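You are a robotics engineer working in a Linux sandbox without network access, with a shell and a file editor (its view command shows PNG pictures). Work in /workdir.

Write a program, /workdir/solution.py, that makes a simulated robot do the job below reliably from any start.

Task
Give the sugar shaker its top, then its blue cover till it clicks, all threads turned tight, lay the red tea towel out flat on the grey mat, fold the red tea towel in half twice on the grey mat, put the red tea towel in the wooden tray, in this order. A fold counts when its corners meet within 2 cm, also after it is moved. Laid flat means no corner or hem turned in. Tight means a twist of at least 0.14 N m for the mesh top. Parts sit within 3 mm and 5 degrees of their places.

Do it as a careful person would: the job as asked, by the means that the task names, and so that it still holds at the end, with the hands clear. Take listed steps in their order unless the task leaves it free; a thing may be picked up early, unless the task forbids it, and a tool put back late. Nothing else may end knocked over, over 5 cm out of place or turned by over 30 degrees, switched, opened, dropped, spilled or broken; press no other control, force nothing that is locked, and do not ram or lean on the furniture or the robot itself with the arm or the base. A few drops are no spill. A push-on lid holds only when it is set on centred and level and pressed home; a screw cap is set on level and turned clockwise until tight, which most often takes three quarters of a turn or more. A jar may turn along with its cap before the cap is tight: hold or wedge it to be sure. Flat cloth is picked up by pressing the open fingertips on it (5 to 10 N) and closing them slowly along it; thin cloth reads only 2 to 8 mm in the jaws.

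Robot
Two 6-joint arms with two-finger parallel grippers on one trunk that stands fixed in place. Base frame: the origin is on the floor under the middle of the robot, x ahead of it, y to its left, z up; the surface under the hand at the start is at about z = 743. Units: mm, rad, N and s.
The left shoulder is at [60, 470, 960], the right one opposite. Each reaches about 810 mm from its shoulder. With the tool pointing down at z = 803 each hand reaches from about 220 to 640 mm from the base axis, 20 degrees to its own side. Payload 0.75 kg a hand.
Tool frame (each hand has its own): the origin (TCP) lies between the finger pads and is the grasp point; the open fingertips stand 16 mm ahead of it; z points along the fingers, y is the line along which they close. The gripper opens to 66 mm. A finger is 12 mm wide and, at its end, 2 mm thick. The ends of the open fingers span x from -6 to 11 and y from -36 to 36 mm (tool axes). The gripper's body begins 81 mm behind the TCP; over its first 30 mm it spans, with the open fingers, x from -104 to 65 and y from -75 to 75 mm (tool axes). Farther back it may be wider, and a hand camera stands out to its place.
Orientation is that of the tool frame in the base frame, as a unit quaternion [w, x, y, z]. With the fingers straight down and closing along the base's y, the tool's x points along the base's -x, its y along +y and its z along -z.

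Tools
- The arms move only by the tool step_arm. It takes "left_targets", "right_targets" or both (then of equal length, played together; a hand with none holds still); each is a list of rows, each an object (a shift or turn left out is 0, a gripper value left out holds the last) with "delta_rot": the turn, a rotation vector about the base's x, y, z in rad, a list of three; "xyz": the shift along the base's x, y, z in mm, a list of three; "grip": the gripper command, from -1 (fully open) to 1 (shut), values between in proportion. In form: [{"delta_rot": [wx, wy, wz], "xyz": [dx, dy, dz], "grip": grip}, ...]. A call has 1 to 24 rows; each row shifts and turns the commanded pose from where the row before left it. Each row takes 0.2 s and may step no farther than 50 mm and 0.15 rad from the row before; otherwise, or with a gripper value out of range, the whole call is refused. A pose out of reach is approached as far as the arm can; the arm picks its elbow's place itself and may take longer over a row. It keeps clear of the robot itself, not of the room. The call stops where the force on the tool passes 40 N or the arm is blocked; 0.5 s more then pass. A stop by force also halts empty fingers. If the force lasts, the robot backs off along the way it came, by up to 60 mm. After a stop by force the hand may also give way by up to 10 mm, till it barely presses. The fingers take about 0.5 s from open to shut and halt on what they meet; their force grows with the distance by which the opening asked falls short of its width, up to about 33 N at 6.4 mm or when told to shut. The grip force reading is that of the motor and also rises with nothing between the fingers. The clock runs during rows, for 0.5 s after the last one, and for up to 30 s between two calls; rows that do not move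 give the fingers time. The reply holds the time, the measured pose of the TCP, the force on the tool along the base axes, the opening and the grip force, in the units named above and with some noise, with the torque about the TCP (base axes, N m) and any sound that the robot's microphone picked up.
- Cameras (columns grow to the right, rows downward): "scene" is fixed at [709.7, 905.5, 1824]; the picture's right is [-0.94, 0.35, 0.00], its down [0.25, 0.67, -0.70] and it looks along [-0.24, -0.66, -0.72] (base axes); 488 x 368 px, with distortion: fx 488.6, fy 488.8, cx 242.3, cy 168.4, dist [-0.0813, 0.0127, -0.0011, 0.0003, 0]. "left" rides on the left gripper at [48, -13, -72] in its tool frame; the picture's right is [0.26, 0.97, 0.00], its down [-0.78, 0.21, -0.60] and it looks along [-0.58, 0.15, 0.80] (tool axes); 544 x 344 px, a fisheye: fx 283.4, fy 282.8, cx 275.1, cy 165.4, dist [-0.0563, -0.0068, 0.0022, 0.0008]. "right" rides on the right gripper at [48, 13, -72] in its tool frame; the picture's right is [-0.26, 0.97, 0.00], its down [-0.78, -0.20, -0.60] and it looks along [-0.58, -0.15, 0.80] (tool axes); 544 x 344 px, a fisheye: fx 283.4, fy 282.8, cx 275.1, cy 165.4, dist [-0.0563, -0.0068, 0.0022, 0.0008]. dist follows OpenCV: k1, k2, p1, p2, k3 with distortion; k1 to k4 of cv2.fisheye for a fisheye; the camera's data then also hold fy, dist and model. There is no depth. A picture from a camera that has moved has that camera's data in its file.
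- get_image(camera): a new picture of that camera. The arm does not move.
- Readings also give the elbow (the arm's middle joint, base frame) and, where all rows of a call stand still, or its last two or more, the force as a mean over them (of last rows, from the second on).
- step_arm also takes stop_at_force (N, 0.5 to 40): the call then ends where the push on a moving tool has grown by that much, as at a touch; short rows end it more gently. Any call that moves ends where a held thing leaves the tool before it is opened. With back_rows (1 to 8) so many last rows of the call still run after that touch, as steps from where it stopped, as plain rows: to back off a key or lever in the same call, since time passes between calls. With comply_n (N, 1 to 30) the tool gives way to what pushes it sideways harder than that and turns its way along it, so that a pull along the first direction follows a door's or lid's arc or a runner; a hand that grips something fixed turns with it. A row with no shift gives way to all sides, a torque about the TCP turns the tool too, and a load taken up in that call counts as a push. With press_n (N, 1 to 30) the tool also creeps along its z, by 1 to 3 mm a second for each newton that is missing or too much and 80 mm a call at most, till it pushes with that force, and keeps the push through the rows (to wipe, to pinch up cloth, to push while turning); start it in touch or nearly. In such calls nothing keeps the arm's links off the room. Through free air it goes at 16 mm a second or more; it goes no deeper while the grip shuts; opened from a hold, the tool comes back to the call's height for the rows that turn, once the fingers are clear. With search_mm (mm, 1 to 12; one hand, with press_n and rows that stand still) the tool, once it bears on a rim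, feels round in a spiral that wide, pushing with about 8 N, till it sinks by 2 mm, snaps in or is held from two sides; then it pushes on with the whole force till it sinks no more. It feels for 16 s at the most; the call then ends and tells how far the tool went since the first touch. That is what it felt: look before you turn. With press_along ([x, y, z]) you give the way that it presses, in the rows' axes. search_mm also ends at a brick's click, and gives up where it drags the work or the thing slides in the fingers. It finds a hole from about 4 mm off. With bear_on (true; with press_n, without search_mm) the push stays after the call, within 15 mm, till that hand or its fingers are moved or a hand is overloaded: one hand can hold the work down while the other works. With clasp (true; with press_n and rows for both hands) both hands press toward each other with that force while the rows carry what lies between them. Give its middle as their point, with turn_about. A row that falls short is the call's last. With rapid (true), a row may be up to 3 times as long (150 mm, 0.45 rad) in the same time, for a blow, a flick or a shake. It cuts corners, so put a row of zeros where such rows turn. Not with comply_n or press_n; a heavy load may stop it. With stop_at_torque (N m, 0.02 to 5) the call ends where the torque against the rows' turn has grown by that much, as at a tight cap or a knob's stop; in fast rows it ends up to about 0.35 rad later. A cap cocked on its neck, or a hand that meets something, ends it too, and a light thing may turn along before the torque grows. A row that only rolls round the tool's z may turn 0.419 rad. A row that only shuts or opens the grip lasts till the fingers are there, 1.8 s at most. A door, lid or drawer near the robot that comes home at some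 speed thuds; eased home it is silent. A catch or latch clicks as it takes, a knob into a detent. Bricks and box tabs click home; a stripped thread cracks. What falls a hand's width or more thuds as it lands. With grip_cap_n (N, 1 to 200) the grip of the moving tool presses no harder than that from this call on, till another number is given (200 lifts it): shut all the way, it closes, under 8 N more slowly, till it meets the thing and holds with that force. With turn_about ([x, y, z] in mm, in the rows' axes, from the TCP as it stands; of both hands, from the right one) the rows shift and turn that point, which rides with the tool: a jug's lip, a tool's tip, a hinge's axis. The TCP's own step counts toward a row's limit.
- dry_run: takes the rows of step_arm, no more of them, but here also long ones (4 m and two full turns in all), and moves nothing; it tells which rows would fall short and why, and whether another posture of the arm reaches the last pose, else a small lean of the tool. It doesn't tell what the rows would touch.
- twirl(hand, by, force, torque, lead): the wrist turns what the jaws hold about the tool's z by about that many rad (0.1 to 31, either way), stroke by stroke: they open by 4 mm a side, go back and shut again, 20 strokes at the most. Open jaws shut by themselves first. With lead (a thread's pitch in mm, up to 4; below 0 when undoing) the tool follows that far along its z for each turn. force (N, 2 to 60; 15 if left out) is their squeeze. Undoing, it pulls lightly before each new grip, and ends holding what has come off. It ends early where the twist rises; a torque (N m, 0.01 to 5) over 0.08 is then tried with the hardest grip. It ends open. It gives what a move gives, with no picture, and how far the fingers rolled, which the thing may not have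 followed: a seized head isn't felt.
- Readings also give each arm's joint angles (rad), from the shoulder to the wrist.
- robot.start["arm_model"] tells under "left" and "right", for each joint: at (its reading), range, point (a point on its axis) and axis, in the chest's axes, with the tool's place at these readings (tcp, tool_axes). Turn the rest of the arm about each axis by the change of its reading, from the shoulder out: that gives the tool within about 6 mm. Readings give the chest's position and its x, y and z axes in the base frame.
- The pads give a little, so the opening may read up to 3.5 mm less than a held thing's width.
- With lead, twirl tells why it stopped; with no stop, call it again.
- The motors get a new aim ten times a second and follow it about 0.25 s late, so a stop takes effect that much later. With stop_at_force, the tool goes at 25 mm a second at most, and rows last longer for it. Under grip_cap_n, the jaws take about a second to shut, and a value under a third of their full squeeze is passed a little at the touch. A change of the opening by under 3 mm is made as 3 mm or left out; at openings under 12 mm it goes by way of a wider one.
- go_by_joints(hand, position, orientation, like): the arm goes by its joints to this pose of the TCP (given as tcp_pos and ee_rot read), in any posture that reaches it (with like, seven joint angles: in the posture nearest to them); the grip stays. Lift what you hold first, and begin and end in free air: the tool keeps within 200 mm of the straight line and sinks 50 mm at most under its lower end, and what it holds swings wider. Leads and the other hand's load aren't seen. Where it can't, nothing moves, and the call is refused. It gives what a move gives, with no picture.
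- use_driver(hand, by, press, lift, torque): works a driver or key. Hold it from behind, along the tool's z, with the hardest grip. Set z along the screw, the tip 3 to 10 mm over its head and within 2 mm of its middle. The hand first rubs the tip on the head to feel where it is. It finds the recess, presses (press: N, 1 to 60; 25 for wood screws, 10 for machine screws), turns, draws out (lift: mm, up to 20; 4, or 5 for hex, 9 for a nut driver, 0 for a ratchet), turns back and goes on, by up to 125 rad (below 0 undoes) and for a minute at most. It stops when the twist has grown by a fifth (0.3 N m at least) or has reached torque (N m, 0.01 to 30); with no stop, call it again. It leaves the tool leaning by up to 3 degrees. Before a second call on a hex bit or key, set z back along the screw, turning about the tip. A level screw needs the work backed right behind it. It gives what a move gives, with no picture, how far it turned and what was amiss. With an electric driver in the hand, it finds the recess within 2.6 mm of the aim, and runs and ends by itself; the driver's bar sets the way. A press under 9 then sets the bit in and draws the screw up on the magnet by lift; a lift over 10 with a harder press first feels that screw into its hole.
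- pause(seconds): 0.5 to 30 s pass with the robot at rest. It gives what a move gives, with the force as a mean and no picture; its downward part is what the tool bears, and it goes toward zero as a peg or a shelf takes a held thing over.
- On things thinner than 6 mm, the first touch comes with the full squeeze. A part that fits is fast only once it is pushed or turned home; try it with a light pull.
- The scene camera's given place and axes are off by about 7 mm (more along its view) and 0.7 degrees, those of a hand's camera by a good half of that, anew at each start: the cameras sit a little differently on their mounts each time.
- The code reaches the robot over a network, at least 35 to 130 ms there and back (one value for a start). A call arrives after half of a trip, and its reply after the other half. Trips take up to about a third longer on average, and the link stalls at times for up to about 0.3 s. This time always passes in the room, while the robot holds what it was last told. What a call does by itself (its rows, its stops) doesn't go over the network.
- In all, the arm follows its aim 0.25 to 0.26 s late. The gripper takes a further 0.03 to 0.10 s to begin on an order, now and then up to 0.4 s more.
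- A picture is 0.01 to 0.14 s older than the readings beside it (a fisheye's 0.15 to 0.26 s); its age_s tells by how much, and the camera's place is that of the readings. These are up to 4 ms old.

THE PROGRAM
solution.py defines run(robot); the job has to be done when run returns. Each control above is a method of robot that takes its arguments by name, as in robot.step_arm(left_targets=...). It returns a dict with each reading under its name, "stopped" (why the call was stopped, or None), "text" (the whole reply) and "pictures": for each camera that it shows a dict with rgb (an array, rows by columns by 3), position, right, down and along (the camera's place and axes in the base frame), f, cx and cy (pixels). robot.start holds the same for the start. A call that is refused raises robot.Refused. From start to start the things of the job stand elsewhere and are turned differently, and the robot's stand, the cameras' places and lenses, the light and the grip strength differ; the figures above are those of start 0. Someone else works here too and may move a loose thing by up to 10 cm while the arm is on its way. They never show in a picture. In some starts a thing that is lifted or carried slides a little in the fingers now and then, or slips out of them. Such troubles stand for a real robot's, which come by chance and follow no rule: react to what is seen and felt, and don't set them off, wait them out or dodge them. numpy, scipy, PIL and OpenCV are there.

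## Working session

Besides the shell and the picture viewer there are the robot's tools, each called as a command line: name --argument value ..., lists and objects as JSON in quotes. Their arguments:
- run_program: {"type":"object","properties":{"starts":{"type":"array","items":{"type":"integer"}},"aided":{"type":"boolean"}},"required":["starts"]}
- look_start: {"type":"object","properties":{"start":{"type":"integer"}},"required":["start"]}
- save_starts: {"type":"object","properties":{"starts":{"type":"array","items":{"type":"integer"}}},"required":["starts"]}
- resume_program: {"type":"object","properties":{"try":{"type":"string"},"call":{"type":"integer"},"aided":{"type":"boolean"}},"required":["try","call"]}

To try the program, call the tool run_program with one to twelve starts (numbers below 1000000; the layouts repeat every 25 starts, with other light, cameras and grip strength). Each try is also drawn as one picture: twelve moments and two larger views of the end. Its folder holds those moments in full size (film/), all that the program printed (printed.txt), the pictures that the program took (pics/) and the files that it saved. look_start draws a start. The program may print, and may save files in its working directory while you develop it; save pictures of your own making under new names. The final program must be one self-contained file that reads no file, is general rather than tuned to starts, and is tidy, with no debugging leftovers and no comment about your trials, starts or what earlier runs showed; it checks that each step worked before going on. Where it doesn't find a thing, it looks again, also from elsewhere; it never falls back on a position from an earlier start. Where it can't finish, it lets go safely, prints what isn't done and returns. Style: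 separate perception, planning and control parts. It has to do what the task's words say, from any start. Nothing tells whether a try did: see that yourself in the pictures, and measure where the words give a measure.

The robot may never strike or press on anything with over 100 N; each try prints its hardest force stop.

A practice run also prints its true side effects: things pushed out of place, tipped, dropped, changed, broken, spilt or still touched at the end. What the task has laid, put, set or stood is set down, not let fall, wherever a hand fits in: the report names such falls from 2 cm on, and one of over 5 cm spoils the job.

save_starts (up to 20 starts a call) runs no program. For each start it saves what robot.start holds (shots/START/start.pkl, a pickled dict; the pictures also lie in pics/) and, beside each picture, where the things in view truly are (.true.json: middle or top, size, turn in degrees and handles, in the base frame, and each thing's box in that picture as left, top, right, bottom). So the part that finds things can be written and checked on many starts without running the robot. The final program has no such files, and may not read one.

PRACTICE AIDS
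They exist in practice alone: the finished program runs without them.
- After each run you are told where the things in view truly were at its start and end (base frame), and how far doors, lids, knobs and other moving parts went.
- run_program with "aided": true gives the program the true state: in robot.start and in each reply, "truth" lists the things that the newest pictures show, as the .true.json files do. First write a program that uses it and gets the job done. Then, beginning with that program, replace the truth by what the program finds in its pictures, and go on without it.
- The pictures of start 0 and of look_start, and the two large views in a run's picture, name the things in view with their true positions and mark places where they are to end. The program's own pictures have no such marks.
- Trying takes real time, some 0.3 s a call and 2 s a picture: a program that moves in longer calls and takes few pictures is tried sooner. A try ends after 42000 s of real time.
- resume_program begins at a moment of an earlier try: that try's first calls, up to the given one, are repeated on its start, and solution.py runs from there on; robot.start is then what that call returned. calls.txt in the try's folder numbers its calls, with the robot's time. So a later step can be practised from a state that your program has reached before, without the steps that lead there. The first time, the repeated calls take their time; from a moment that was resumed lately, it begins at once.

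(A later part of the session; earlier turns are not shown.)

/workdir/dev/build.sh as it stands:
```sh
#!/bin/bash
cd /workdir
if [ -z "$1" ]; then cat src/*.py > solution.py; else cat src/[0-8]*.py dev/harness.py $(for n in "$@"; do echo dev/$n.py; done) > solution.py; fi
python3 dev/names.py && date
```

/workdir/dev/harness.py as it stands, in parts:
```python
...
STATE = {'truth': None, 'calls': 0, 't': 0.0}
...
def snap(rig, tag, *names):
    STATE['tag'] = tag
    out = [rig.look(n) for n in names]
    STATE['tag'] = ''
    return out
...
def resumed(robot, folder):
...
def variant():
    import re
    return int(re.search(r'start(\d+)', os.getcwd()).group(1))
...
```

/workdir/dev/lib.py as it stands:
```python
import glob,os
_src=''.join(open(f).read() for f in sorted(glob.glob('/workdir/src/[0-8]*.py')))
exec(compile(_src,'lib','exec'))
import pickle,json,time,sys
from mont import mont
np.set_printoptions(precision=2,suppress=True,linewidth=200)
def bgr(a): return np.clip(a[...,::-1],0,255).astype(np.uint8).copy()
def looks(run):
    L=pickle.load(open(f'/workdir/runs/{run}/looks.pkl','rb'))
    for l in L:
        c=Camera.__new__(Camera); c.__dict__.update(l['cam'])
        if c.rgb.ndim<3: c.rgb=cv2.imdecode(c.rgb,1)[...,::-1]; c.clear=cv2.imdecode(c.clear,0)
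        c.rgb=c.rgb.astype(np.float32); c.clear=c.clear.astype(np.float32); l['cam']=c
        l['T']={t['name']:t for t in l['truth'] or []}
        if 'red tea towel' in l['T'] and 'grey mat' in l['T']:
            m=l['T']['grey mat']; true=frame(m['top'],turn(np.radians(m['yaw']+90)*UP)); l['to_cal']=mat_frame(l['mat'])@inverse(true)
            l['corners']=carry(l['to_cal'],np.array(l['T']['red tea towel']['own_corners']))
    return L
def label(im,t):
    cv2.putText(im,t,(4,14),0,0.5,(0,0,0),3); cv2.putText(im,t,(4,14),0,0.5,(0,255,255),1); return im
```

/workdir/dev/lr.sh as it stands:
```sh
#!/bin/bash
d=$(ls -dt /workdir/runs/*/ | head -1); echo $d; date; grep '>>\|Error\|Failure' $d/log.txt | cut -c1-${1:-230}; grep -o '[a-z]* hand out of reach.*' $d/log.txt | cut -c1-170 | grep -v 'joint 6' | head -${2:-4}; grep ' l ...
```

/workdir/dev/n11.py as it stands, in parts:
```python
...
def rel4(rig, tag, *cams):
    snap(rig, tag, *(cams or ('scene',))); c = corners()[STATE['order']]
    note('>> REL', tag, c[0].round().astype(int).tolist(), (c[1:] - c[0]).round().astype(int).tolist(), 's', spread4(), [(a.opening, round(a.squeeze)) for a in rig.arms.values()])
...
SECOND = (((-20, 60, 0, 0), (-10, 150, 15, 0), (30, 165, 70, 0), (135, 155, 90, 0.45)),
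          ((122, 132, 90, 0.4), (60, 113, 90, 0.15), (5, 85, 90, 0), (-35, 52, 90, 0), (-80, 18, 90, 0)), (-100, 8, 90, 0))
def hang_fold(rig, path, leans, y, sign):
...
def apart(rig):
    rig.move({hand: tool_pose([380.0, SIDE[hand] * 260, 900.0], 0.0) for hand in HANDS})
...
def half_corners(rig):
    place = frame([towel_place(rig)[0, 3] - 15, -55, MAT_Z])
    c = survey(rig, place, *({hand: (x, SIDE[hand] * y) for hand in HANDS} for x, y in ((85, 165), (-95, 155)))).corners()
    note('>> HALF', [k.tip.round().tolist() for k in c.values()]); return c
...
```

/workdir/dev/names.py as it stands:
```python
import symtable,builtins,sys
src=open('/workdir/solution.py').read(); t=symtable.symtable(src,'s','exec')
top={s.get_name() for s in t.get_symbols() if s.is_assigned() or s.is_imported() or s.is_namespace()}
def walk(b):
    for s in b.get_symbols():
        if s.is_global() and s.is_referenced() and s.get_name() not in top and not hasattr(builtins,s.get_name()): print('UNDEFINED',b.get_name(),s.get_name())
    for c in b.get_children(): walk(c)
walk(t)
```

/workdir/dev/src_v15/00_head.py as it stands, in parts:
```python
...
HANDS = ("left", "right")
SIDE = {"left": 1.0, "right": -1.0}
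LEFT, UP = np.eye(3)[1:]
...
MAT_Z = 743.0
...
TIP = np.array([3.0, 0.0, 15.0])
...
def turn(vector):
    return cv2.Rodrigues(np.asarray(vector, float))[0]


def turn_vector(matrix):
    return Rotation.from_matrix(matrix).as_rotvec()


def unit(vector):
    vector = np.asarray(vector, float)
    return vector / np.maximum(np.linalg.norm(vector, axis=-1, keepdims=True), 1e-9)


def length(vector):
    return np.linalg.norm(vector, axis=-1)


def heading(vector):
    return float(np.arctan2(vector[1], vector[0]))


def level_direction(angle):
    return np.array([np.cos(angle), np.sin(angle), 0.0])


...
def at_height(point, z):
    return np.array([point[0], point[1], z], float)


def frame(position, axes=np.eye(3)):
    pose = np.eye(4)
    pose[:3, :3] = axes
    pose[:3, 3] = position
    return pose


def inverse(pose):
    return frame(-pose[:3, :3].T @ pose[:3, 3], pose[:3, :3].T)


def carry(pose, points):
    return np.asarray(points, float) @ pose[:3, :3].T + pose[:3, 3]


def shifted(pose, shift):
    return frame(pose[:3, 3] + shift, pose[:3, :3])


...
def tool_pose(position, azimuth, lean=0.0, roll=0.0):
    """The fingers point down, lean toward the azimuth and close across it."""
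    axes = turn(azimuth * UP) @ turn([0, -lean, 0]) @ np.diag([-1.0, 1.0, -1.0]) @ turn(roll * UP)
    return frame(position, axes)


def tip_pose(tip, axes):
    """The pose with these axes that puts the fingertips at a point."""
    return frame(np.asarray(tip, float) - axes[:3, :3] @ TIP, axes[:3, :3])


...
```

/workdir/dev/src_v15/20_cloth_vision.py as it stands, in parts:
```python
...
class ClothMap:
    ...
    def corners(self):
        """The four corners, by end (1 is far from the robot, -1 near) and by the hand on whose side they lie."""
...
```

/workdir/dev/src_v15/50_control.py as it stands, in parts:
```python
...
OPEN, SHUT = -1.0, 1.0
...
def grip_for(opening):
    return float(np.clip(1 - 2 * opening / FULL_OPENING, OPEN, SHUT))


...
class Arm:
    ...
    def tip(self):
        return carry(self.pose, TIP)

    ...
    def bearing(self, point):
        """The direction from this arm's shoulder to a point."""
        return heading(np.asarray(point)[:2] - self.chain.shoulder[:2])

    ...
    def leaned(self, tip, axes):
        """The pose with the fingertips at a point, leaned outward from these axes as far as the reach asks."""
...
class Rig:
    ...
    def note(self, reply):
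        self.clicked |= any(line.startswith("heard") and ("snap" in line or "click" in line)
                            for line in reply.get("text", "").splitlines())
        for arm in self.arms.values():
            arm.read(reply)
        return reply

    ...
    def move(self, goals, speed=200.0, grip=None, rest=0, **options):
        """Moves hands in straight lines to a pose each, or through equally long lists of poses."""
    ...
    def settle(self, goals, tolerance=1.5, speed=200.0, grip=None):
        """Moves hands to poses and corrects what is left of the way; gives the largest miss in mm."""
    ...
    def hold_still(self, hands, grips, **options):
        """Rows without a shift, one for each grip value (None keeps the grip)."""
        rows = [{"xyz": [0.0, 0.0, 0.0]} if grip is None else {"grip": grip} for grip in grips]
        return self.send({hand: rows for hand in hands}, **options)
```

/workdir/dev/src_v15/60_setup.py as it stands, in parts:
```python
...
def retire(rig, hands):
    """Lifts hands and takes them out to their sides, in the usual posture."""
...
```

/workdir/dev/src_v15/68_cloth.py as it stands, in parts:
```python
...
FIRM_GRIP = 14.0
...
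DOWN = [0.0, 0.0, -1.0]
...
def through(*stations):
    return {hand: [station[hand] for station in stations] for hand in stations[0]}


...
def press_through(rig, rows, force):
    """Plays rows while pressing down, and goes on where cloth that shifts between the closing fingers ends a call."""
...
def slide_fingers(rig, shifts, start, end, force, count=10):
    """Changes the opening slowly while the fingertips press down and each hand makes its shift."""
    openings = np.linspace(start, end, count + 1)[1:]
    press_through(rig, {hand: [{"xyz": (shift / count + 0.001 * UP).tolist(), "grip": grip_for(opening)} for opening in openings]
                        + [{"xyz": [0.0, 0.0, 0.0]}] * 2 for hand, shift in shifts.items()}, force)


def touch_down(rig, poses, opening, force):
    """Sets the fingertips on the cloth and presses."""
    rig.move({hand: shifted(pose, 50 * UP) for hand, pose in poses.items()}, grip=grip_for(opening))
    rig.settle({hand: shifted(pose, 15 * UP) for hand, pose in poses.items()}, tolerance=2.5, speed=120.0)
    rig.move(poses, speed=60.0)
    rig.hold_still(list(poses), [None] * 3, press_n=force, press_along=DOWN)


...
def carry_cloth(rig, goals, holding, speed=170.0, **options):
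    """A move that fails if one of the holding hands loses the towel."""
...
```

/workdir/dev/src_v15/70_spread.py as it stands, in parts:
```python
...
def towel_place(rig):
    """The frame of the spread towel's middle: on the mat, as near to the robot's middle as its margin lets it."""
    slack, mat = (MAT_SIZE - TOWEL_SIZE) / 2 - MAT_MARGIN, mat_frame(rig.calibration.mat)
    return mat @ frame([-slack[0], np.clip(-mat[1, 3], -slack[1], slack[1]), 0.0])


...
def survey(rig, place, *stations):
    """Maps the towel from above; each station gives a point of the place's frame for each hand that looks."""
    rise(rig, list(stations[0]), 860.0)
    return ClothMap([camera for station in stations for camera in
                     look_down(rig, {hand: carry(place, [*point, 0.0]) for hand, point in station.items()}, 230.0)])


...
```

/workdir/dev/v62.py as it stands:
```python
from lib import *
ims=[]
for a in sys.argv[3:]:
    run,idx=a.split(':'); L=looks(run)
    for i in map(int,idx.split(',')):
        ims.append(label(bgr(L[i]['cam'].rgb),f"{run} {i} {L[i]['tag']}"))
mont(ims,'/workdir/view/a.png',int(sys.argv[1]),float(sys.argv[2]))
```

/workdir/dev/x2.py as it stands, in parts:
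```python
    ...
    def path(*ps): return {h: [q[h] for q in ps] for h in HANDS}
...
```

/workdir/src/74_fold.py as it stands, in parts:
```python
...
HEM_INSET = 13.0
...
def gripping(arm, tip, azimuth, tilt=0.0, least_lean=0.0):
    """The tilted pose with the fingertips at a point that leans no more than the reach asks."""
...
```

```bash
cd /workdir && cat > dev/n12.py <<'EOF'
def hang_fold2(rig, path, y, sign):
    place = towel_place(rig)
    near, far = (rig.arms[hand].tip for hand in HANDS); note('>> span', length(far - near))
    line = frame((near + far) / 2, turn(heading(far - near) * UP))
    held = {hand: inverse(line) @ arm.pose for hand, arm in rig.arms.items()}
    def station(x, height, angle, tilt):
        pose = frame([place[0, 3] + x, y, MAT_Z + height], turn((heading(place[:3, 0]) - np.radians(angle)) * UP) @ turn([tilt, 0, 0]))
        return {hand: arm.leaned(carry(pose @ held[hand], TIP), pose @ held[hand]) for hand, arm in rig.arms.items()}
    carry_cloth(rig, through(*[station(*p) for p in path[0]]), HANDS, speed=120.0, rest=4); rel4(rig, 'hang', 'scene', *HANDS)
    carry_cloth(rig, through(*[station(*p) for p in path[1]]), HANDS, speed=100.0)
    rig.settle(station(*path[2]), speed=80.0, tolerance=3.0); rel4(rig, 'laid', *HANDS)
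    rig.hold_still(HANDS, [grip_for(16)])
    out = {'left': place[:3, 1], 'right': sign * place[:3, 0]}
    rig.move({hand: [arm.leaned(arm.tip + u * UP + o * out[hand], arm.pose) for u, o in ((8, 12), (70, 25))] for hand, arm in rig.arms.items()}, speed=80.0)
    rel4(rig, 'free')
def scoop(rig, arm, tip, inward, outside=8.0, travel=40.0, wide=46.0, tilts=(0.2, 0.5), force=6.0):
    hand, shares = arm.hand, np.linspace(0, 1, 11)
    openings, poses = wide - (wide - 4) * shares, []
    for share, opening in zip(shares, openings):
        pose = gripping(arm, at_height(tip, MAT_Z + 1) + (travel * share - outside) * inward, heading(inward) - np.pi / 2, tilts[0] + (tilts[1] - tilts[0]) * share ** 2)
        poses.append(shifted(pose, opening / 2 * pose[:3, 1]))
    rig.move({hand: shifted(poses[0], 50 * UP)}, grip=grip_for(openings[0]))
    rig.settle({hand: shifted(poses[0], 14 * UP)}, tolerance=2.0, speed=120.0)
    rig.move({hand: poses[0]}, speed=60.0)
    rig.hold_still([hand], [None] * 3, press_n=force, press_along=DOWN); snap(rig, 'touch', hand)
    rows = [{"xyz": (after - before)[:3, 3].tolist(), "delta_rot": turn_vector(after[:3, :3] @ before[:3, :3].T).tolist(),
             "grip": grip_for(opening)} for before, after, opening in zip(poses, poses[1:], openings[1:])]
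    press_through(rig, {hand: rows[:6]}, force); rel4(rig, 'half', hand)
    press_through(rig, {hand: rows[6:] + [{"xyz": [0.0, 0.0, 0.0], "grip": SHUT}] * 2}, force)
    rig.hold_still([hand], [None, None]); note('>> scoop tip', arm.tip.round(), 'aim', carry(poses[-1], TIP).round())
def experiment(robot):
    rig = resumed(robot, '100_start%d' % variant()); STATE['order'] = [3, 0, 2, 1]; snap(rig, 'start', 'scene')
    c = half_corners(rig); rel4(rig, 'before')
    near, far = [at_height((c[end, 'left'].tip + c[end, 'right'].tip) / 2, MAT_Z + 2) for end in (-1, 1)]
    way = unit(far - near); left, right = rig.arms.values()
    pose = gripping(right, far - HEM_INSET * way, heading(way))
    rig.move({'right': shifted(pose, 130 * UP - 40 * LEFT), 'left': tool_pose(near + 130 * UP + 60 * LEFT, -np.pi / 2)})
    touch_down(rig, {'right': pose}, 46.0, 5.0)
    v = [float(x) for x in V]
    scoop(rig, left, near, way, v[0], v[1], v[2], v[3:5], v[5]); rel4(rig, 'scooped', *HANDS)
    slide_fingers(rig, {'right': np.zeros(3)}, 46.0, 0.0, 7.0)
    rig.hold_still(['right'], [grip_for(right.opening + 4), SHUT, None]); rel4(rig, 'pinched', *HANDS)
    hang_fold2(rig, SECOND, -30.0, -1); apart(rig); retire(rig, ['left'])
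    survey(rig, frame([370, -30, MAT_Z]), {"right": (0, 60)}, {"right": (0, -60)})
EOF
echo "8 40 46 0.2 0.5 6" > dev/variant; dev/build.sh hooks n11 n12
```

```text
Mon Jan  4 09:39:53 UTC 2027
```

resume_program --try "101_start254" --call 183 --aided true

```text
start 254: the program ran to its end; ended at 380 s after 60 calls; force stops 0; side effects: none; picture: runs/102_start254/film.png
truly, at the start (base frame, mm): shaker can middle [657.0, -384.0, 781.0], turned -100.0 degrees; mesh top middle [618.0, -460.0, 750.0], turned -96.0 degrees; blue cover middle [580.0, 264.0, 746.0], turned -94.0 degrees; red tea towel middle [428.0, 341.0, 762.0], its own corners [[390.0, 315.0, 742.0], [424.0, 227.0, 741.0], [496.0, 242.0, 770.0], [512.0, 443.0, 741.0]], 26% lying open; grey mat top [443.0, -60.0, 743.0], turned -90.0 degrees; linen tray top [414.0, -473.0, 745.0], turned -92.0 degrees; wooden tray middle [414.0, -473.0, 752.0], turned -92.0 degrees
truly, at the end (base frame, mm): shaker can middle [657.0, -384.0, 781.0], turned -100.0 degrees; mesh top middle [618.0, -460.0, 750.0], turned -96.0 degrees; blue cover middle [580.0, 264.0, 746.0], turned -94.0 degrees; red tea towel middle [396.0, -56.0, 752.0], its own corners [[445.0, 78.0, 746.0], [403.0, 87.0, 744.0], [388.0, -66.0, 744.0], [540.0, -81.0, 749.0]], 38% lying open; grey mat top [443.0, -60.0, 743.0], turned -90.0 degrees; linen tray top [414.0, -473.0, 745.0], turned -92.0 degrees; wooden tray middle [414.0, -473.0, 752.0], turned -92.0 degrees
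```

```bash
cd /workdir && dev/lr.sh
```

```text
/workdir/runs/102_start254/
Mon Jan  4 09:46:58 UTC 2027
[8 299s] >> HALF [[503.0, 84.0], [514.0, -190.0], [298.0, 77.0], [312.0, -208.0]]
[9 299s] >> REL before [299, 80, 744] [[-3, -1, 5], [21, -286, 0], [12, -288, 2]] s 288.3 [(65.7, 0), (65.9, 0)]
[27 320s] >> REL half [300, 79, 744] [[-4, -3, 4], [20, -284, 0], [9, -284, 1]] s 284.7 [(21.2, 2), (45.9, 0)]
[29 324s] >> scoop tip [339. -63. 748.] aim [339. -63. 745.]
[32 325s] >> REL scooped [303, 70, 744] [[-3, -3, 3], [16, -268, 0], [6, -265, 1]] s 268.5 [(2.7, 31), (45.7, 0)]
[37 335s] >> REL pinched [318, 76, 744] [[-2, -2, 3], [19, -277, 0], [12, -276, 1]] s 277.7 [(2.7, 31), (2.9, 4)]
[37 335s] >> span 161.04874837244137
[42 342s] >> REL hang [562, -14, 744] [[13, 86, 39], [-125, -58, 0], [-22, 76, 29]] s 203.2 [(1.8, 31), (2.9, 4)]
[49 363s] >> REL laid [538, -86, 749] [[-90, 160, -4], [-154, 19, -5], [-130, 165, -5]] s 210.1 [(1.8, 31), (3.4, 6)]
[53 368s] >> REL free [536, -82, 749] [[-95, 159, -3], [-152, 15, -5], [-137, 168, -5]] s 216.8 [(15.8, 0), (15.5, 0)]
0 scene start;1 left survey;2 right survey;3 left survey;4 right survey;5 scene before;6 left touch;7 left half;8 left scooped;9 right scooped;10 left pinched;11 right pinched;12 scene hang;13 left hang;14 right hang;15 left laid;16 right laid;17 scene free;18 right survey;19 right survey;
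```

```bash
cd /workdir/dev && python3 v62.py 3 1.0 102_start254:6,7,8,9,10,11,13,14
```

```text
(no output)
```

View /workdir/view/a.png

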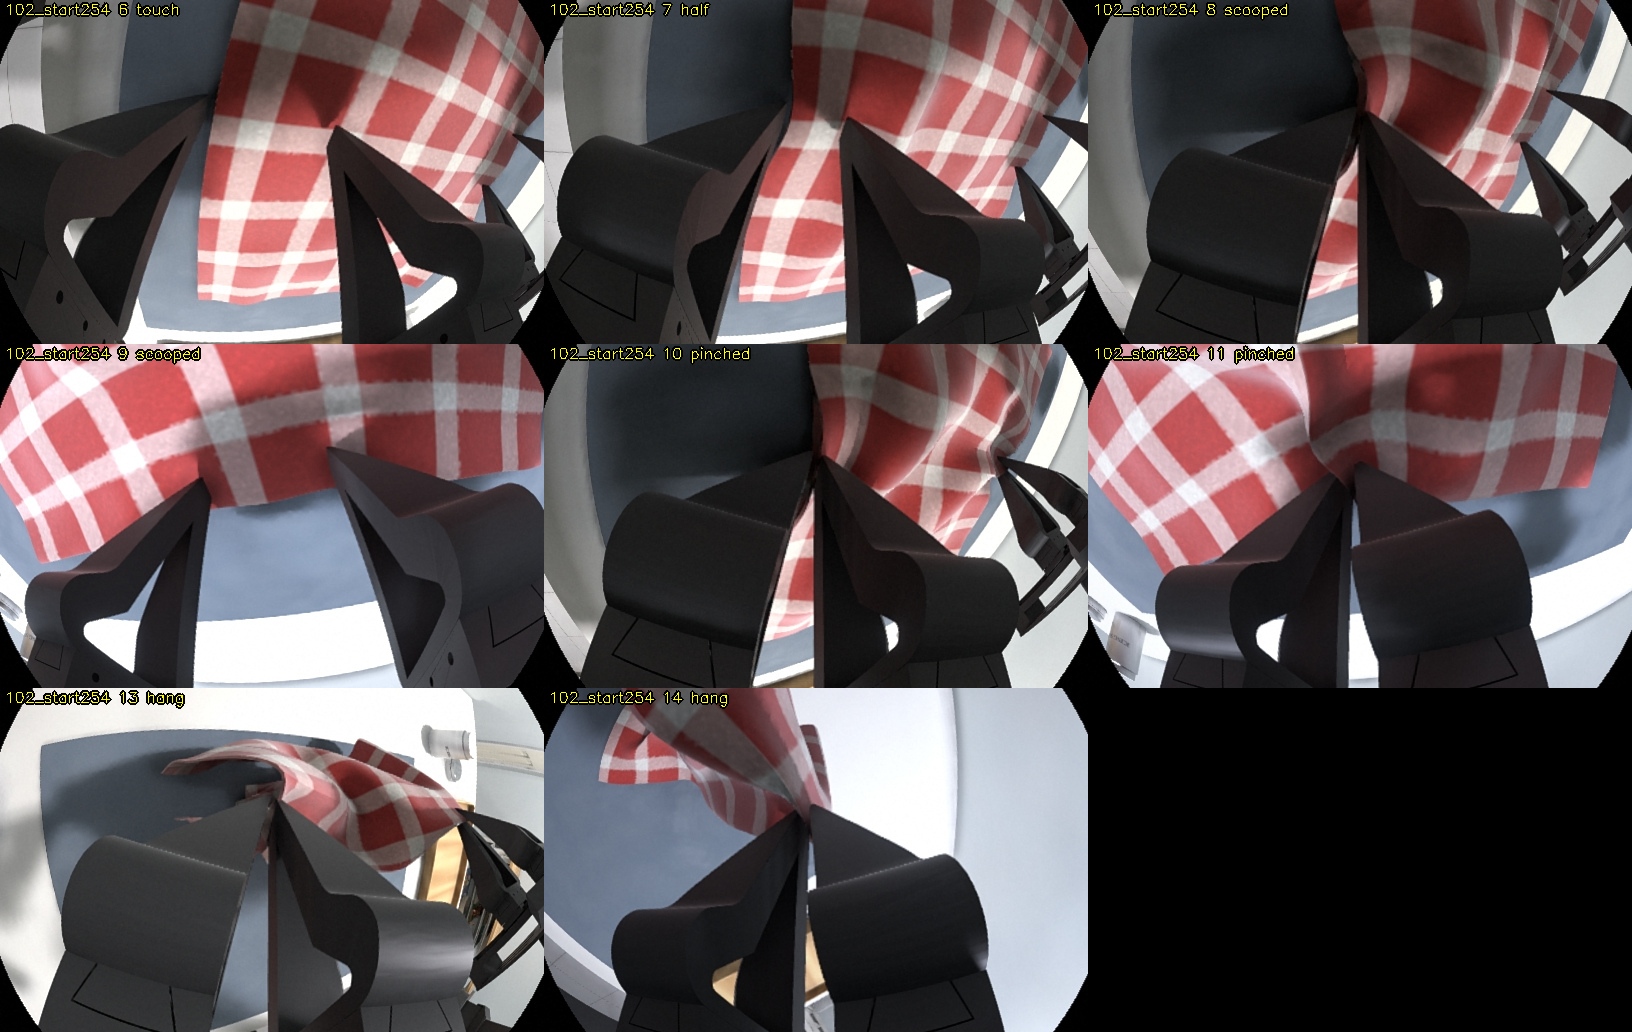

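```bash
cd /workdir && cat > dev/n13.py <<'EOF'
def two_pinch(rig, hand, point, azimuth, lean, opening, force, rock=0.0):
    arm = rig.arms[hand]
    pose = gripping(arm, at_height(point, MAT_Z + 2), azimuth, rock, lean)
    rig.move({hand: shifted(pose, 90 * UP)})
    snap(rig, 'b', 'scene'); before = corners()[STATE['order']]
    touch_down(rig, {hand: pose}, opening, force); t0 = arm.tip; tilt0 = arm.pose[2, 1]; m0 = arm.moment
    if rock:
        y = unit(at_height(pose[:3, 1], 0)); ax = level_direction(azimuth)
        rows = [{"xyz": (y * opening / 20 * (1 if k < 5 else -1)).tolist(), "grip": grip_for(opening * (9 - k) / 10)} for k in range(10)]
        rows[5:5] = [{"xyz": [0, 0, 0.001], "delta_rot": (-1.5 * rock * ax).tolist()}] * 2
        press_through(rig, {hand: rows + [{"xyz": [0.0, 0.0, 0.0]}] * 2}, force)
    else:
        slide_fingers(rig, {hand: np.zeros(3)}, opening, 0.0, force)
    if arm.squeeze < FIRM_GRIP: rig.hold_still([hand], [grip_for(arm.opening + 4), SHUT, None])
    w = arm.opening; t1 = arm.tip; tilt1 = arm.pose[2, 1]
    snap(rig, 'a', 'scene'); d = (corners()[STATE['order']] - before)[:, :2].round().astype(int).tolist()
    rig.move({hand: shifted(pose, 25 * UP)}, speed=80.0, rest=2); snap(rig, 'tent', hand)
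    note('>> TWO', hand, lean, opening, force, rock, 'w', w, arm.opening, round(arm.squeeze), 'tilt %.3f %.3f' % (tilt0, tilt1), 'drift', (t0 - carry(pose, TIP)).round(), (t1 - t0).round(), d)
    rig.move({hand: pose}, speed=60.0)
    rig.hold_still([hand], [None] * 2, press_n=8.0, press_along=DOWN)
    slide_fingers(rig, {hand: np.zeros(3)}, 0.0, opening, 8.0, count=5)
    rig.move({hand: shifted(pose, 90 * UP)})
def experiment(robot):
    rig = resumed(robot, '100_start%d' % variant()); STATE['order'] = [3, 0, 2, 1]; snap(rig, 'start', 'scene')
    for lean, opening, force, rock in ((0.0, 56.0, 16.0, 0), (0.0, 56.0, 7.0, 0), (0.0, 56.0, 10.0, 0.02), (0.4, 56.0, 16.0, 0), (0.0, 56.0, 24.0, 0)):
        snap(rig, 'c', 'scene'); c = corners()[STATE['order']]
        azimuth = heading(c[:2].mean(0) - c[2:].mean(0)) - np.pi / 2
        two_pinch(rig, 'left', c.mean(0) + 17 * level_direction(azimuth), azimuth, lean, opening, force, rock)
        rel4(rig, 'after')
EOF
dev/build.sh hooks n11 n13
```

```text
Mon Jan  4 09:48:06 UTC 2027
```

resume_program --try "101_start254" --call 183 --aided true

```text
start 254: the program ran to its end; ended at 426 s after 105 calls; force stops 0; side effects: none; picture: runs/103_start254/film.png
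truly, at the start (base frame, mm): shaker can middle [657.0, -384.0, 781.0], turned -100.0 degrees; mesh top middle [618.0, -460.0, 750.0], turned -96.0 degrees; blue cover middle [580.0, 264.0, 746.0], turned -94.0 degrees; red tea towel middle [428.0, 341.0, 762.0], its own corners [[390.0, 315.0, 742.0], [424.0, 227.0, 741.0], [496.0, 242.0, 770.0], [512.0, 443.0, 741.0]], 26% lying open; grey mat top [443.0, -60.0, 743.0], turned -90.0 degrees; linen tray top [414.0, -473.0, 745.0], turned -92.0 degrees; wooden tray middle [414.0, -473.0, 752.0], turned -92.0 degrees
truly, at the end (base frame, mm): shaker can middle [657.0, -384.0, 781.0], turned -100.0 degrees; mesh top middle [618.0, -460.0, 750.0], turned -96.0 degrees; blue cover middle [580.0, 264.0, 746.0], turned -94.0 degrees; red tea towel middle [394.0, -62.0, 746.0], its own corners [[272.0, 49.0, 744.0], [280.0, -182.0, 744.0], [333.0, -221.0, 744.0], [288.0, 56.0, 744.0]], 52% lying open; grey mat top [443.0, -60.0, 743.0], turned -90.0 degrees; linen tray top [414.0, -473.0, 745.0], turned -92.0 degrees; wooden tray middle [414.0, -473.0, 752.0], turned -92.0 degrees
```

```bash
cd /workdir && dev/lr.sh
```

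```text
/workdir/runs/103_start254/
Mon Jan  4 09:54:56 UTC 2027
[16 316s] >> TWO left 0.0 56.0 16.0 0 w 2.3 2.3 32 tilt -0.018 -0.034 drift [ 2. -5.  3.] [ 4. -4.  3.] [[-13, -34], [-13, -35], [7, -10], [-4, 10]]
[22 323s] >> REL after [296, 74, 745] [[-3, 0, 3], [26, -283, -1], [-6, -249, -1]] s 284.5 [(56.0, 0), (16.4, 0)]
[37 339s] >> TWO left 0.0 56.0 7.0 0 w 2.3 2.3 31 tilt -0.004 -0.020 drift [-1. -1.  2.] [ 3. -4.  0.] [[-7, -12], [-22, -43], [-2, 3], [1, -3]]
[43 350s] >> REL after [296, 78, 744] [[-20, -30, 0], [23, -283, 0], [-7, -256, 0]] s 283.9 [(56.2, 0), (16.4, 0)]
[58 365s] >> TWO left 0.0 56.0 10.0 0.02 w 10.6 10.4 28 tilt 0.006 -0.052 drift [-0. -1.  3.] [ 1. -0.  0.] [[-11, -24], [-8, -22], [-13, 18], [-9, 17]]
[64 373s] >> REL after [293, 73, 744] [[-19, -26, 1], [26, -280, 0], [-2, -260, 0]] s 281.2 [(56.0, 0), (16.4, 0)]
[79 393s] >> TWO left 0.4 56.0 16.0 0 w 8.8 8.8 0 tilt -0.022 -0.038 drift [ 3. -5.  4.] [ 3. -6.  2.] [[-12, -32], [-9, -26], [8, -8], [1, 4]]
[85 400s] >> REL after [288, 61, 744] [[-18, -17, 0], [40, -279, 0], [-1, -244, 0]] s 281.9 [(55.4, 0), (16.4, 0)]
[99 419s] >> TWO left 0.0 56.0 24.0 0 w 9.0 9.0 0 tilt -0.032 -0.069 drift [ 4. -6.  4.] [ 7. -9.  3.] [[-11, -39], [-7, -32], [16, -14], [7, -11]]
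[105 426s] >> REL after [284, 55, 744] [[-16, -7, 0], [45, -277, 0], [-8, -238, 0]] s 280.6 [(55.6, 0), (16.4, 0)]
left hand out of reach, approached as far as the arm can: row 1 (row 1: the arm can't take that pose from this posture; short by 0.0 mm and 0.052 rad) 
left hand out of reach, approached as far as the arm can: row 1 (row 1: the arm is stretched; short by 0.0 mm and 0.087 rad) 
0 scene start;1 scene c;2 scene b;3 scene a;4 left tent;5 scene after;6 scene c;7 scene b;8 scene a;9 left tent;10 scene after;11 scene c;12 scene b;13 scene a;14 left tent;15 scene after;16 scene c;17 scene b;18 scene a;19 left tent;20 scene after;21 scene c;22 scene b;23 scene a;24 left tent;25 scene after;
```

```bash
cd /workdir/dev && python3 v62.py 3 1.0 103_start254:4,9,14,19,24; grep -n "press_n" ../runs/103_start254/log.txt | cut -c1-330 | sed 's/, .press_along.: \[0.0, 0.0, -1.0\]//' | sed -n 9,22p
```

```text
44:[40 348s]    . step_arm {'press_n': 8.0} [7] 27.1s l p[321.7, -59.4, 762.8] F[-3.0, 4.8, 9.0] M[0.27, 0.1, 0.03] w55.6 g0.0 
58:[53 359s]    . step_arm {'press_n': 10.0} [3] 4.0s l p[316.3, -66.1, 763.0] F[-1.9, 4.5, 11.0] M[0.01, 0.17, 0.02] w56.0 g0.1 
59:[54 363s]    . step_arm {'press_n': 10.0} [14] 14.6s l p[317.3, -65.3, 763.3] F[-5.1, 12.6, 11.9] M[-0.01, 0.08, -0.05] w10.6 g28.5 
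66:[60 367s]    . step_arm {'press_n': 8.0} [2] 3.7s l p[315.4, -65.5, 762.9] F[-1.9, 5.0, 8.1] M[0.12, 0.13, -0.04] w10.6 g28.6 
67:[61 370s]    . step_arm {'press_n': 8.0} [7] 10.1s l p[316.6, -67.0, 762.8] F[1.6, -3.8, 8.2] M[0.04, 0.12, 0.02] w55.6 g0.1 
80:[73 380s]    . step_arm {'press_n': 16.0} [3] 4.2s l p[312.5, -75.3, 765.0] F[-5.2, 10.9, 13.6] M[0.56, 0.11, 0.1] w56.3 g1.6 
81:[74 388s]    . step_arm {'press_n': 16.0} [12] 34.3s l p[315.4, -81.2, 764.7] F[-1.8, 3.2, 17.0] M[0.09, 0.05, -0.01] w4.7 g4.1 
89:[81 395s]    . step_arm {'press_n': 8.0} [2] 2.7s l p[312.4, -70.9, 765.0] F[-1.8, 7.4, 7.3] M[0.18, 0.06, 0.08] w8.8 g0.0 
90:[82 397s]    . step_arm {'press_n': 8.0} [7] 7.6s l p[313.8, -74.5, 765.1] F[-3.2, 4.4, 9.5] M[0.25, 0.13, 0.09] w55.3 g0.0 
102:[93 406s]    . step_arm {'press_n': 24.0} [3] 4.0s l p[316.7, -80.1, 764.3] F[-5.5, 12.4, 15.9] M[0.46, 0.22, 0.03] w56.2 g1.4 
103:[94 414s]    . step_arm {'press_n': 24.0} [12] 30.2s l p[323.7, -88.2, 763.7] F[-1.9, 5.3, 25.7] M[0.33, 0.22, -0.04] w5.6 g5.0 
111:[101 421s]    . step_arm {'press_n': 8.0} [2] 2.5s l p[312.4, -75.4, 763.6] F[-6.2, 12.1, 10.6] M[-0.12, -0.03, -0.01] w9.0 g0.3 
112:[102 423s]    . step_arm {'press_n': 8.0} [7] 5.3s l p[312.5, -75.5, 763.4] F[-0.7, 0.0, 9.5] M[0.2, 0.06, 0.01] w55.1 g0.0 
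```

View /workdir/view/a.png

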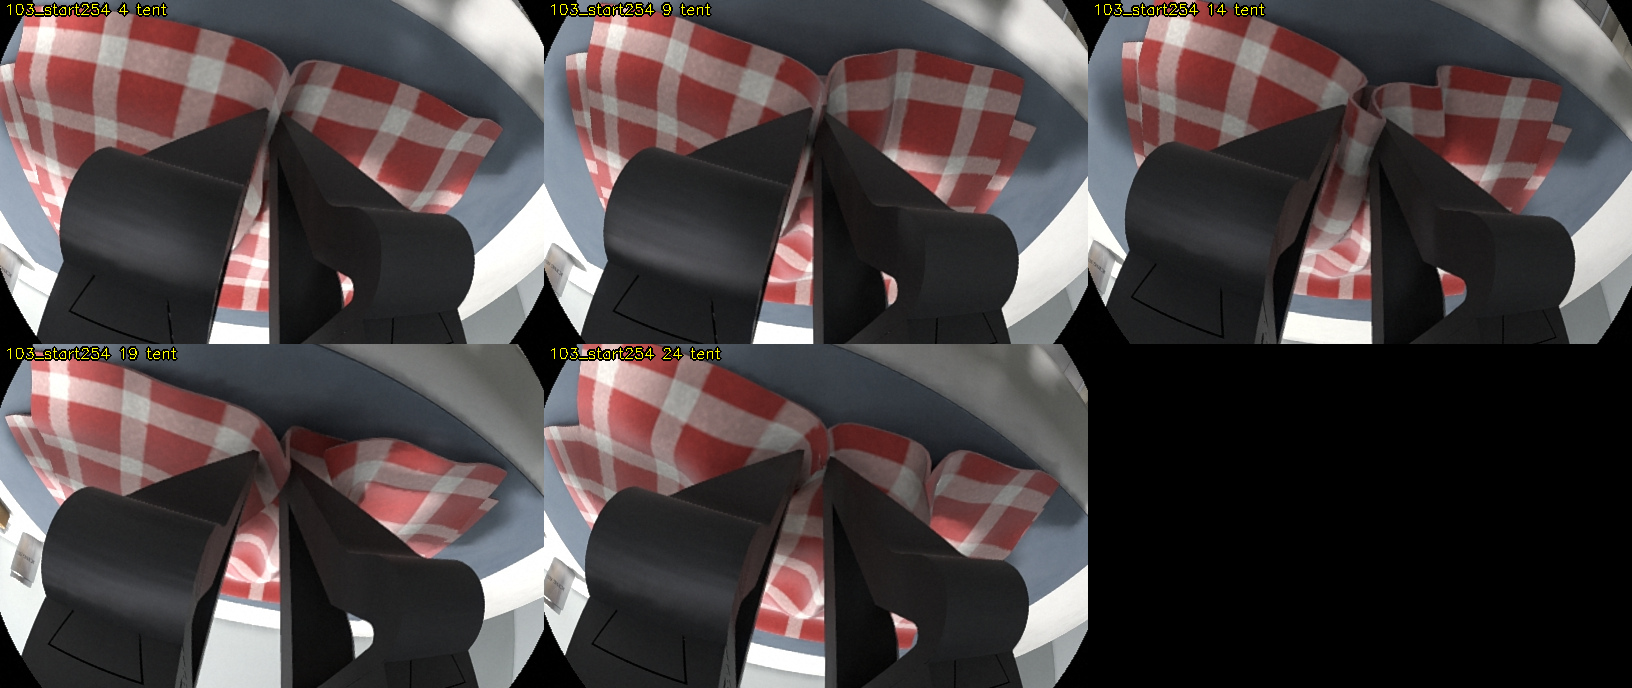

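```bash
cd /workdir && cat > dev/n14.py <<'EOF'
def aim_row(arm, goal, force):
    """The row that takes a pressing tool to a pose, making up for the way that its arm gives."""
    out = level_direction(arm.bearing(arm.tip)); pitch = 0.002 * force
    shift = at_height(goal[:3, 3] - arm.position - 250 * pitch * out, 0.001)
    return {"xyz": shift.tolist(), "delta_rot": (turn_vector(goal[:3, :3] @ arm.pose[:3, :3].T) - pitch * np.cross(out, UP)).tolist()}
def level_pinch(rig, poses, opening, force, rock, bias=0.0, stages=2):
    hands = list(poses)
    def state(tag):
        snap(rig, 'a', 'scene'); d = (corners()[STATE['order']] - before)[:, :2].round().astype(int).tolist()
        note('>> LP', tag, *['%s w%.1f tilt %.3f drift %s' % (h, rig.arms[h].opening, rig.arms[h].pose[2, 1], (rig.arms[h].tip - carry(poses[h], TIP)).round()) for h in hands], d)
    snap(rig, 'b', 'scene'); before = corners()[STATE['order']]
    rig.move({hand: shifted(pose, 50 * UP) for hand, pose in poses.items()}, grip=grip_for(opening))
    rig.settle({hand: shifted(pose, 15 * UP) for hand, pose in poses.items()}, tolerance=2.5, speed=120.0)
    rig.move(poses, speed=60.0)
    still = {"xyz": [0.0, 0.0, 0.0]}
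    press_through(rig, {h: [aim_row(rig.arms[h], poses[h], force / 2), still, still] for h in hands}, force); state('touch')
    for stage in range(stages):
        rows = {}
        for h in hands:
            pose = poses[h]; y = unit(at_height(pose[:3, 1], 0)); ax = np.cross(y, UP)
            step = opening / stages / 6; w = opening * (1 - stage / stages)
            goal = tip_pose(carry(pose, TIP), turn((rock + SIDE[h] * bias) * ax) @ pose[:3, :3])
            r = [{"xyz": (y * step / 2 * (1 if k < 3 else -1) * (rock > 0) + 0.001 * UP).tolist(), "grip": grip_for(w - step * (k + 1))} for k in range(6)]
            if rock: r[3:3] = [{"xyz": [0, 0, 0.001], "delta_rot": (-2 * rock * ax).tolist()}, {"xyz": [0, 0, 0.001]}]
            rows[h] = [aim_row(rig.arms[h], goal, force), {"xyz": [0, 0, 0.001]}] + r + [still]
        press_through(rig, rows, force); state(stage)
    for arm in [rig.arms[hand] for hand in hands] * 2:
        if arm.squeeze < FIRM_GRIP: rig.hold_still([arm.hand], [grip_for(arm.opening + 4), SHUT, None])
    state('shut')
def experiment(robot):
    rig = resumed(robot, '100_start%d' % variant()); STATE['order'] = [3, 0, 2, 1]; snap(rig, 'start', 'scene')
    lean, opening, force, rock, bias, stages = [float(x) for x in V]
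    c = corners()[STATE['order']]
    azimuth = heading(c[:2].mean(0) - c[2:].mean(0)) - np.pi / 2
    pose = gripping(rig.arms['left'], at_height(c.mean(0) + 15 * level_direction(azimuth), MAT_Z + 2), azimuth, 0.0, lean)
    rig.move({'left': shifted(pose, 90 * UP)})
    level_pinch(rig, {'left': pose}, opening, force, rock, bias, int(stages))
    rig.move({'left': shifted(pose, 35 * UP)}, speed=80.0, rest=2); rel4(rig, 'tent', 'left')
EOF
echo "0.3 56 8 0 0.01 2" > dev/variant; dev/build.sh hooks n11 n14
```

```text
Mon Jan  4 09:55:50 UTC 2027
```

resume_program --try "101_start254" --call 183 --aided true

```text
start 254: the program ran to its end; ended at 314 s after 21 calls; force stops 0; side effects: red towel is still touched; picture: runs/104_start254/film.png
truly, at the start (base frame, mm): shaker can middle [657.0, -384.0, 781.0], turned -100.0 degrees; mesh top middle [618.0, -460.0, 750.0], turned -96.0 degrees; blue cover middle [580.0, 264.0, 746.0], turned -94.0 degrees; red tea towel middle [428.0, 341.0, 762.0], its own corners [[390.0, 315.0, 742.0], [424.0, 227.0, 741.0], [496.0, 242.0, 770.0], [512.0, 443.0, 741.0]], 26% lying open; grey mat top [443.0, -60.0, 743.0], turned -90.0 degrees; linen tray top [414.0, -473.0, 745.0], turned -92.0 degrees; wooden tray middle [414.0, -473.0, 752.0], turned -92.0 degrees
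truly, at the end (base frame, mm): shaker can middle [657.0, -384.0, 781.0], turned -100.0 degrees; mesh top middle [618.0, -460.0, 750.0], turned -96.0 degrees; blue cover middle [580.0, 264.0, 746.0], turned -94.0 degrees; red tea towel middle [398.0, -56.0, 751.0], its own corners [[285.0, 52.0, 748.0], [290.0, -173.0, 746.0], [301.0, -173.0, 744.0], [289.0, 54.0, 744.0]], 46% lying open; grey mat top [443.0, -60.0, 743.0], turned -90.0 degrees; linen tray top [414.0, -473.0, 745.0], turned -92.0 degrees; wooden tray middle [414.0, -473.0, 752.0], turned -92.0 degrees
```

```bash
cd /workdir && dev/lr.sh; echo "0.3 56 8 0.025 0.01 2" > dev/variant
```

```text
/workdir/runs/104_start254/
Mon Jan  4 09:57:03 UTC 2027
[12 304s] >> LP touch left w55.8 tilt -0.008 drift [ 1. -1.  4.] [[0, 0], [0, -1], [0, 0], [-1, 0]]
[15 309s] >> LP 0 left w27.0 tilt 0.019 drift [-1.  2.  4.] [[-4, -7], [-4, -7], [-15, 19], [-16, 20]]
[18 313s] >> LP 1 left w4.7 tilt 0.026 drift [-1.  5.  4.] [[-9, -16], [-9, -17], [-20, 26], [-22, 27]]
[19 313s] >> LP shut left w4.7 tilt 0.026 drift [-1.  5.  4.] [[-9, -16], [-9, -17], [-20, 26], [-22, 27]]
[21 314s] >> REL tent [285, 53, 744] [[-4, -2, 4], [12, -227, 0], [1, -227, 2]] s 227.3 [(4.7, 31), (16.4, 0)]
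0 scene start;1 scene b;2 scene a;3 scene a;4 scene a;5 scene a;6 left tent;
```

resume_program --try "101_start254" --call 183 --aided true

```text
start 254: the program ran to its end; ended at 318 s after 23 calls; force stops 0; side effects: red towel is still touched; picture: runs/105_start254/film.png
truly, at the start (base frame, mm): shaker can middle [657.0, -384.0, 781.0], turned -100.0 degrees; mesh top middle [618.0, -460.0, 750.0], turned -96.0 degrees; blue cover middle [580.0, 264.0, 746.0], turned -94.0 degrees; red tea towel middle [428.0, 341.0, 762.0], its own corners [[390.0, 315.0, 742.0], [424.0, 227.0, 741.0], [496.0, 242.0, 770.0], [512.0, 443.0, 741.0]], 26% lying open; grey mat top [443.0, -60.0, 743.0], turned -90.0 degrees; linen tray top [414.0, -473.0, 745.0], turned -92.0 degrees; wooden tray middle [414.0, -473.0, 752.0], turned -92.0 degrees
truly, at the end (base frame, mm): shaker can middle [657.0, -384.0, 781.0], turned -100.0 degrees; mesh top middle [618.0, -460.0, 750.0], turned -96.0 degrees; blue cover middle [580.0, 264.0, 746.0], turned -94.0 degrees; red tea towel middle [397.0, -56.0, 751.0], its own corners [[284.0, 53.0, 747.0], [291.0, -176.0, 746.0], [302.0, -176.0, 744.0], [288.0, 53.0, 744.0]], 46% lying open; grey mat top [443.0, -60.0, 743.0], turned -90.0 degrees; linen tray top [414.0, -473.0, 745.0], turned -92.0 degrees; wooden tray middle [414.0, -473.0, 752.0], turned -92.0 degrees
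```

```bash
cd /workdir && dev/lr.sh
```

```text
/workdir/runs/105_start254/
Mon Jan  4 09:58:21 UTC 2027
[12 304s] >> LP touch left w56.0 tilt -0.004 drift [ 1. -1.  4.] [[0, -2], [0, -3], [0, 0], [0, 0]]
[15 308s] >> LP 0 left w26.3 tilt -0.003 drift [-0.  6.  4.] [[0, -2], [0, -2], [-16, 22], [-17, 23]]
[18 312s] >> LP 1 left w6.1 tilt 0.008 drift [-0.  3.  4.] [[-6, -14], [-6, -14], [-19, 26], [-20, 27]]
[21 316s] >> LP shut left w4.7 tilt 0.006 drift [-0.  3.  5.] [[-8, -19], [-8, -17], [-18, 23], [-19, 24]]
[23 318s] >> REL tent [284, 52, 744] [[-4, 0, 3], [14, -229, 0], [3, -229, 2]] s 229.7 [(4.7, 31), (16.4, 0)]
0 scene start;1 scene b;2 scene a;3 scene a;4 scene a;5 scene a;6 left tent;
```

```bash
cd /workdir && cat > dev/n15.py <<'EOF'
def take_line(rig, near, far, leans, opening, force, rock, bias, stages):
    azimuth = heading(far - near); way = level_direction(azimuth)
    poses = {hand: gripping(rig.arms[hand], at_height(p, MAT_Z + 2) + SIDE[hand] * HEM_INSET * way, azimuth, 0.0, leans[hand]) for hand, p in zip(HANDS, (near, far))}
    rig.move({hand: shifted(pose, 130 * UP + SIDE[hand] * 90 * LEFT) for hand, pose in poses.items()})
    level_pinch(rig, poses, opening, force, rock, bias, stages)
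    return poses, {hand: float(np.arccos(min(-pose[2, 2], 1))) for hand, pose in poses.items()}
def experiment(robot):
    rig = resumed(robot, '100_start%d' % variant()); STATE['order'] = [3, 0, 2, 1]; snap(rig, 'start', 'scene')
    lean, opening, force, rock, bias, stages = [float(x) for x in V]
    c = half_corners(rig)
    poses, leans = take_line(rig, *[(c[end, 'left'].tip + c[end, 'right'].tip) / 2 for end in (-1, 1)], {'left': lean, 'right': 0.0}, opening, force, rock, bias, int(stages))
    rel4(rig, 'pinched', *HANDS)
    hang_fold(rig, SECOND, leans, -30.0, -1); apart(rig); retire(rig, ['left'])
    survey(rig, frame([370, -30, MAT_Z]), {"right": (0, 60)}, {"right": (0, -60)})
EOF
echo "0.55 56 8 0 0.005 2" > dev/variant; dev/build.sh hooks n11 n14 n15
```

```text
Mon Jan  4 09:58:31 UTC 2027
```

resume_program --try "101_start254" --call 183 --aided true

```text
start 254: the program ran to its end; ended at 363 s after 50 calls; force stops 0; side effects: none; picture: runs/106_start254/film.png
truly, at the start (base frame, mm): shaker can middle [657.0, -384.0, 781.0], turned -100.0 degrees; mesh top middle [618.0, -460.0, 750.0], turned -96.0 degrees; blue cover middle [580.0, 264.0, 746.0], turned -94.0 degrees; red tea towel middle [428.0, 341.0, 762.0], its own corners [[390.0, 315.0, 742.0], [424.0, 227.0, 741.0], [496.0, 242.0, 770.0], [512.0, 443.0, 741.0]], 26% lying open; grey mat top [443.0, -60.0, 743.0], turned -90.0 degrees; linen tray top [414.0, -473.0, 745.0], turned -92.0 degrees; wooden tray middle [414.0, -473.0, 752.0], turned -92.0 degrees
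truly, at the end (base frame, mm): shaker can middle [657.0, -384.0, 781.0], turned -100.0 degrees; mesh top middle [618.0, -460.0, 750.0], turned -96.0 degrees; blue cover middle [580.0, 264.0, 746.0], turned -94.0 degrees; red tea towel middle [381.0, -28.0, 747.0], its own corners [[449.0, 70.0, 752.0], [441.0, 77.0, 744.0], [448.0, 68.0, 746.0], [451.0, 66.0, 747.0]], 26% lying open; grey mat top [443.0, -60.0, 743.0], turned -90.0 degrees; linen tray top [414.0, -473.0, 745.0], turned -92.0 degrees; wooden tray middle [414.0, -473.0, 752.0], turned -92.0 degrees
```

```bash
cd /workdir && dev/lr.sh
```

```text
/workdir/runs/106_start254/
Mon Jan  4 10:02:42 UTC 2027
[8 299s] >> HALF [[503.0, 84.0], [514.0, -190.0], [298.0, 78.0], [312.0, -208.0]]
[19 311s] >> LP touch left w55.6 tilt -0.004 drift [-1. -1.  5.] right w55.8 tilt -0.002 drift [-2. -1.  1.] [[1, 0], [1, -1], [-1, 0], [-2, 1]]
[22 315s] >> LP 0 left w27.0 tilt 0.015 drift [-1.  3.  5.] right w26.8 tilt -0.002 drift [-2.  2.  1.] [[3, -9], [2, -12], [-7, 18], [-7, 20]]
[25 323s] >> LP 1 left w5.9 tilt 0.025 drift [-1.  5.  5.] right w4.3 tilt -0.020 drift [-4. -4.  1.] [[7, -12], [5, -16], [-10, 24], [-10, 26]]
[29 329s] >> LP shut left w5.0 tilt 0.027 drift [-0.  5.  5.] right w2.9 tilt -0.022 drift [-5. -5.  1.] [[8, -12], [8, -13], [-9, 23], [-8, 24]]
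[31 329s] >> REL pinched [307, 68, 744] [[-3, -2, 4], [4, -251, 0], [-4, -252, 2]] s 252.0 [(5.0, 20), (2.9, 19)]
[31 329s] >> span 173.25898575663828
[34 335s] >> REL hang [566, 66, 764] [[4, 3, 5], [-9, 5, 0], [-16, 13, 0]] s 22.9 [(4.9, 20), (2.2, 31)]
[39 342s] >> REL laid [448, 64, 747] [[-2, 4, 4], [-5, 2, -1], [-12, 11, -3]] s 16.6 [(5.9, 23), (2.2, 31)]
[43 351s] >> REL free [447, 65, 747] [[-2, 4, 5], [-3, 2, -1], [-10, 11, -3]] s 15.2 [(15.8, 0), (16.2, 0)]
0 scene start;1 left survey;2 right survey;3 left survey;4 right survey;5 scene b;6 scene a;7 scene a;8 scene a;9 scene a;10 left pinched;11 right pinched;12 scene hang;13 scene laid;14 scene free;15 right survey;16 right survey;
```

```bash
cd /workdir/dev && python3 v62.py 3 1.0 106_start254:10,11,12,14,15,16
```

```text
(no output)
```

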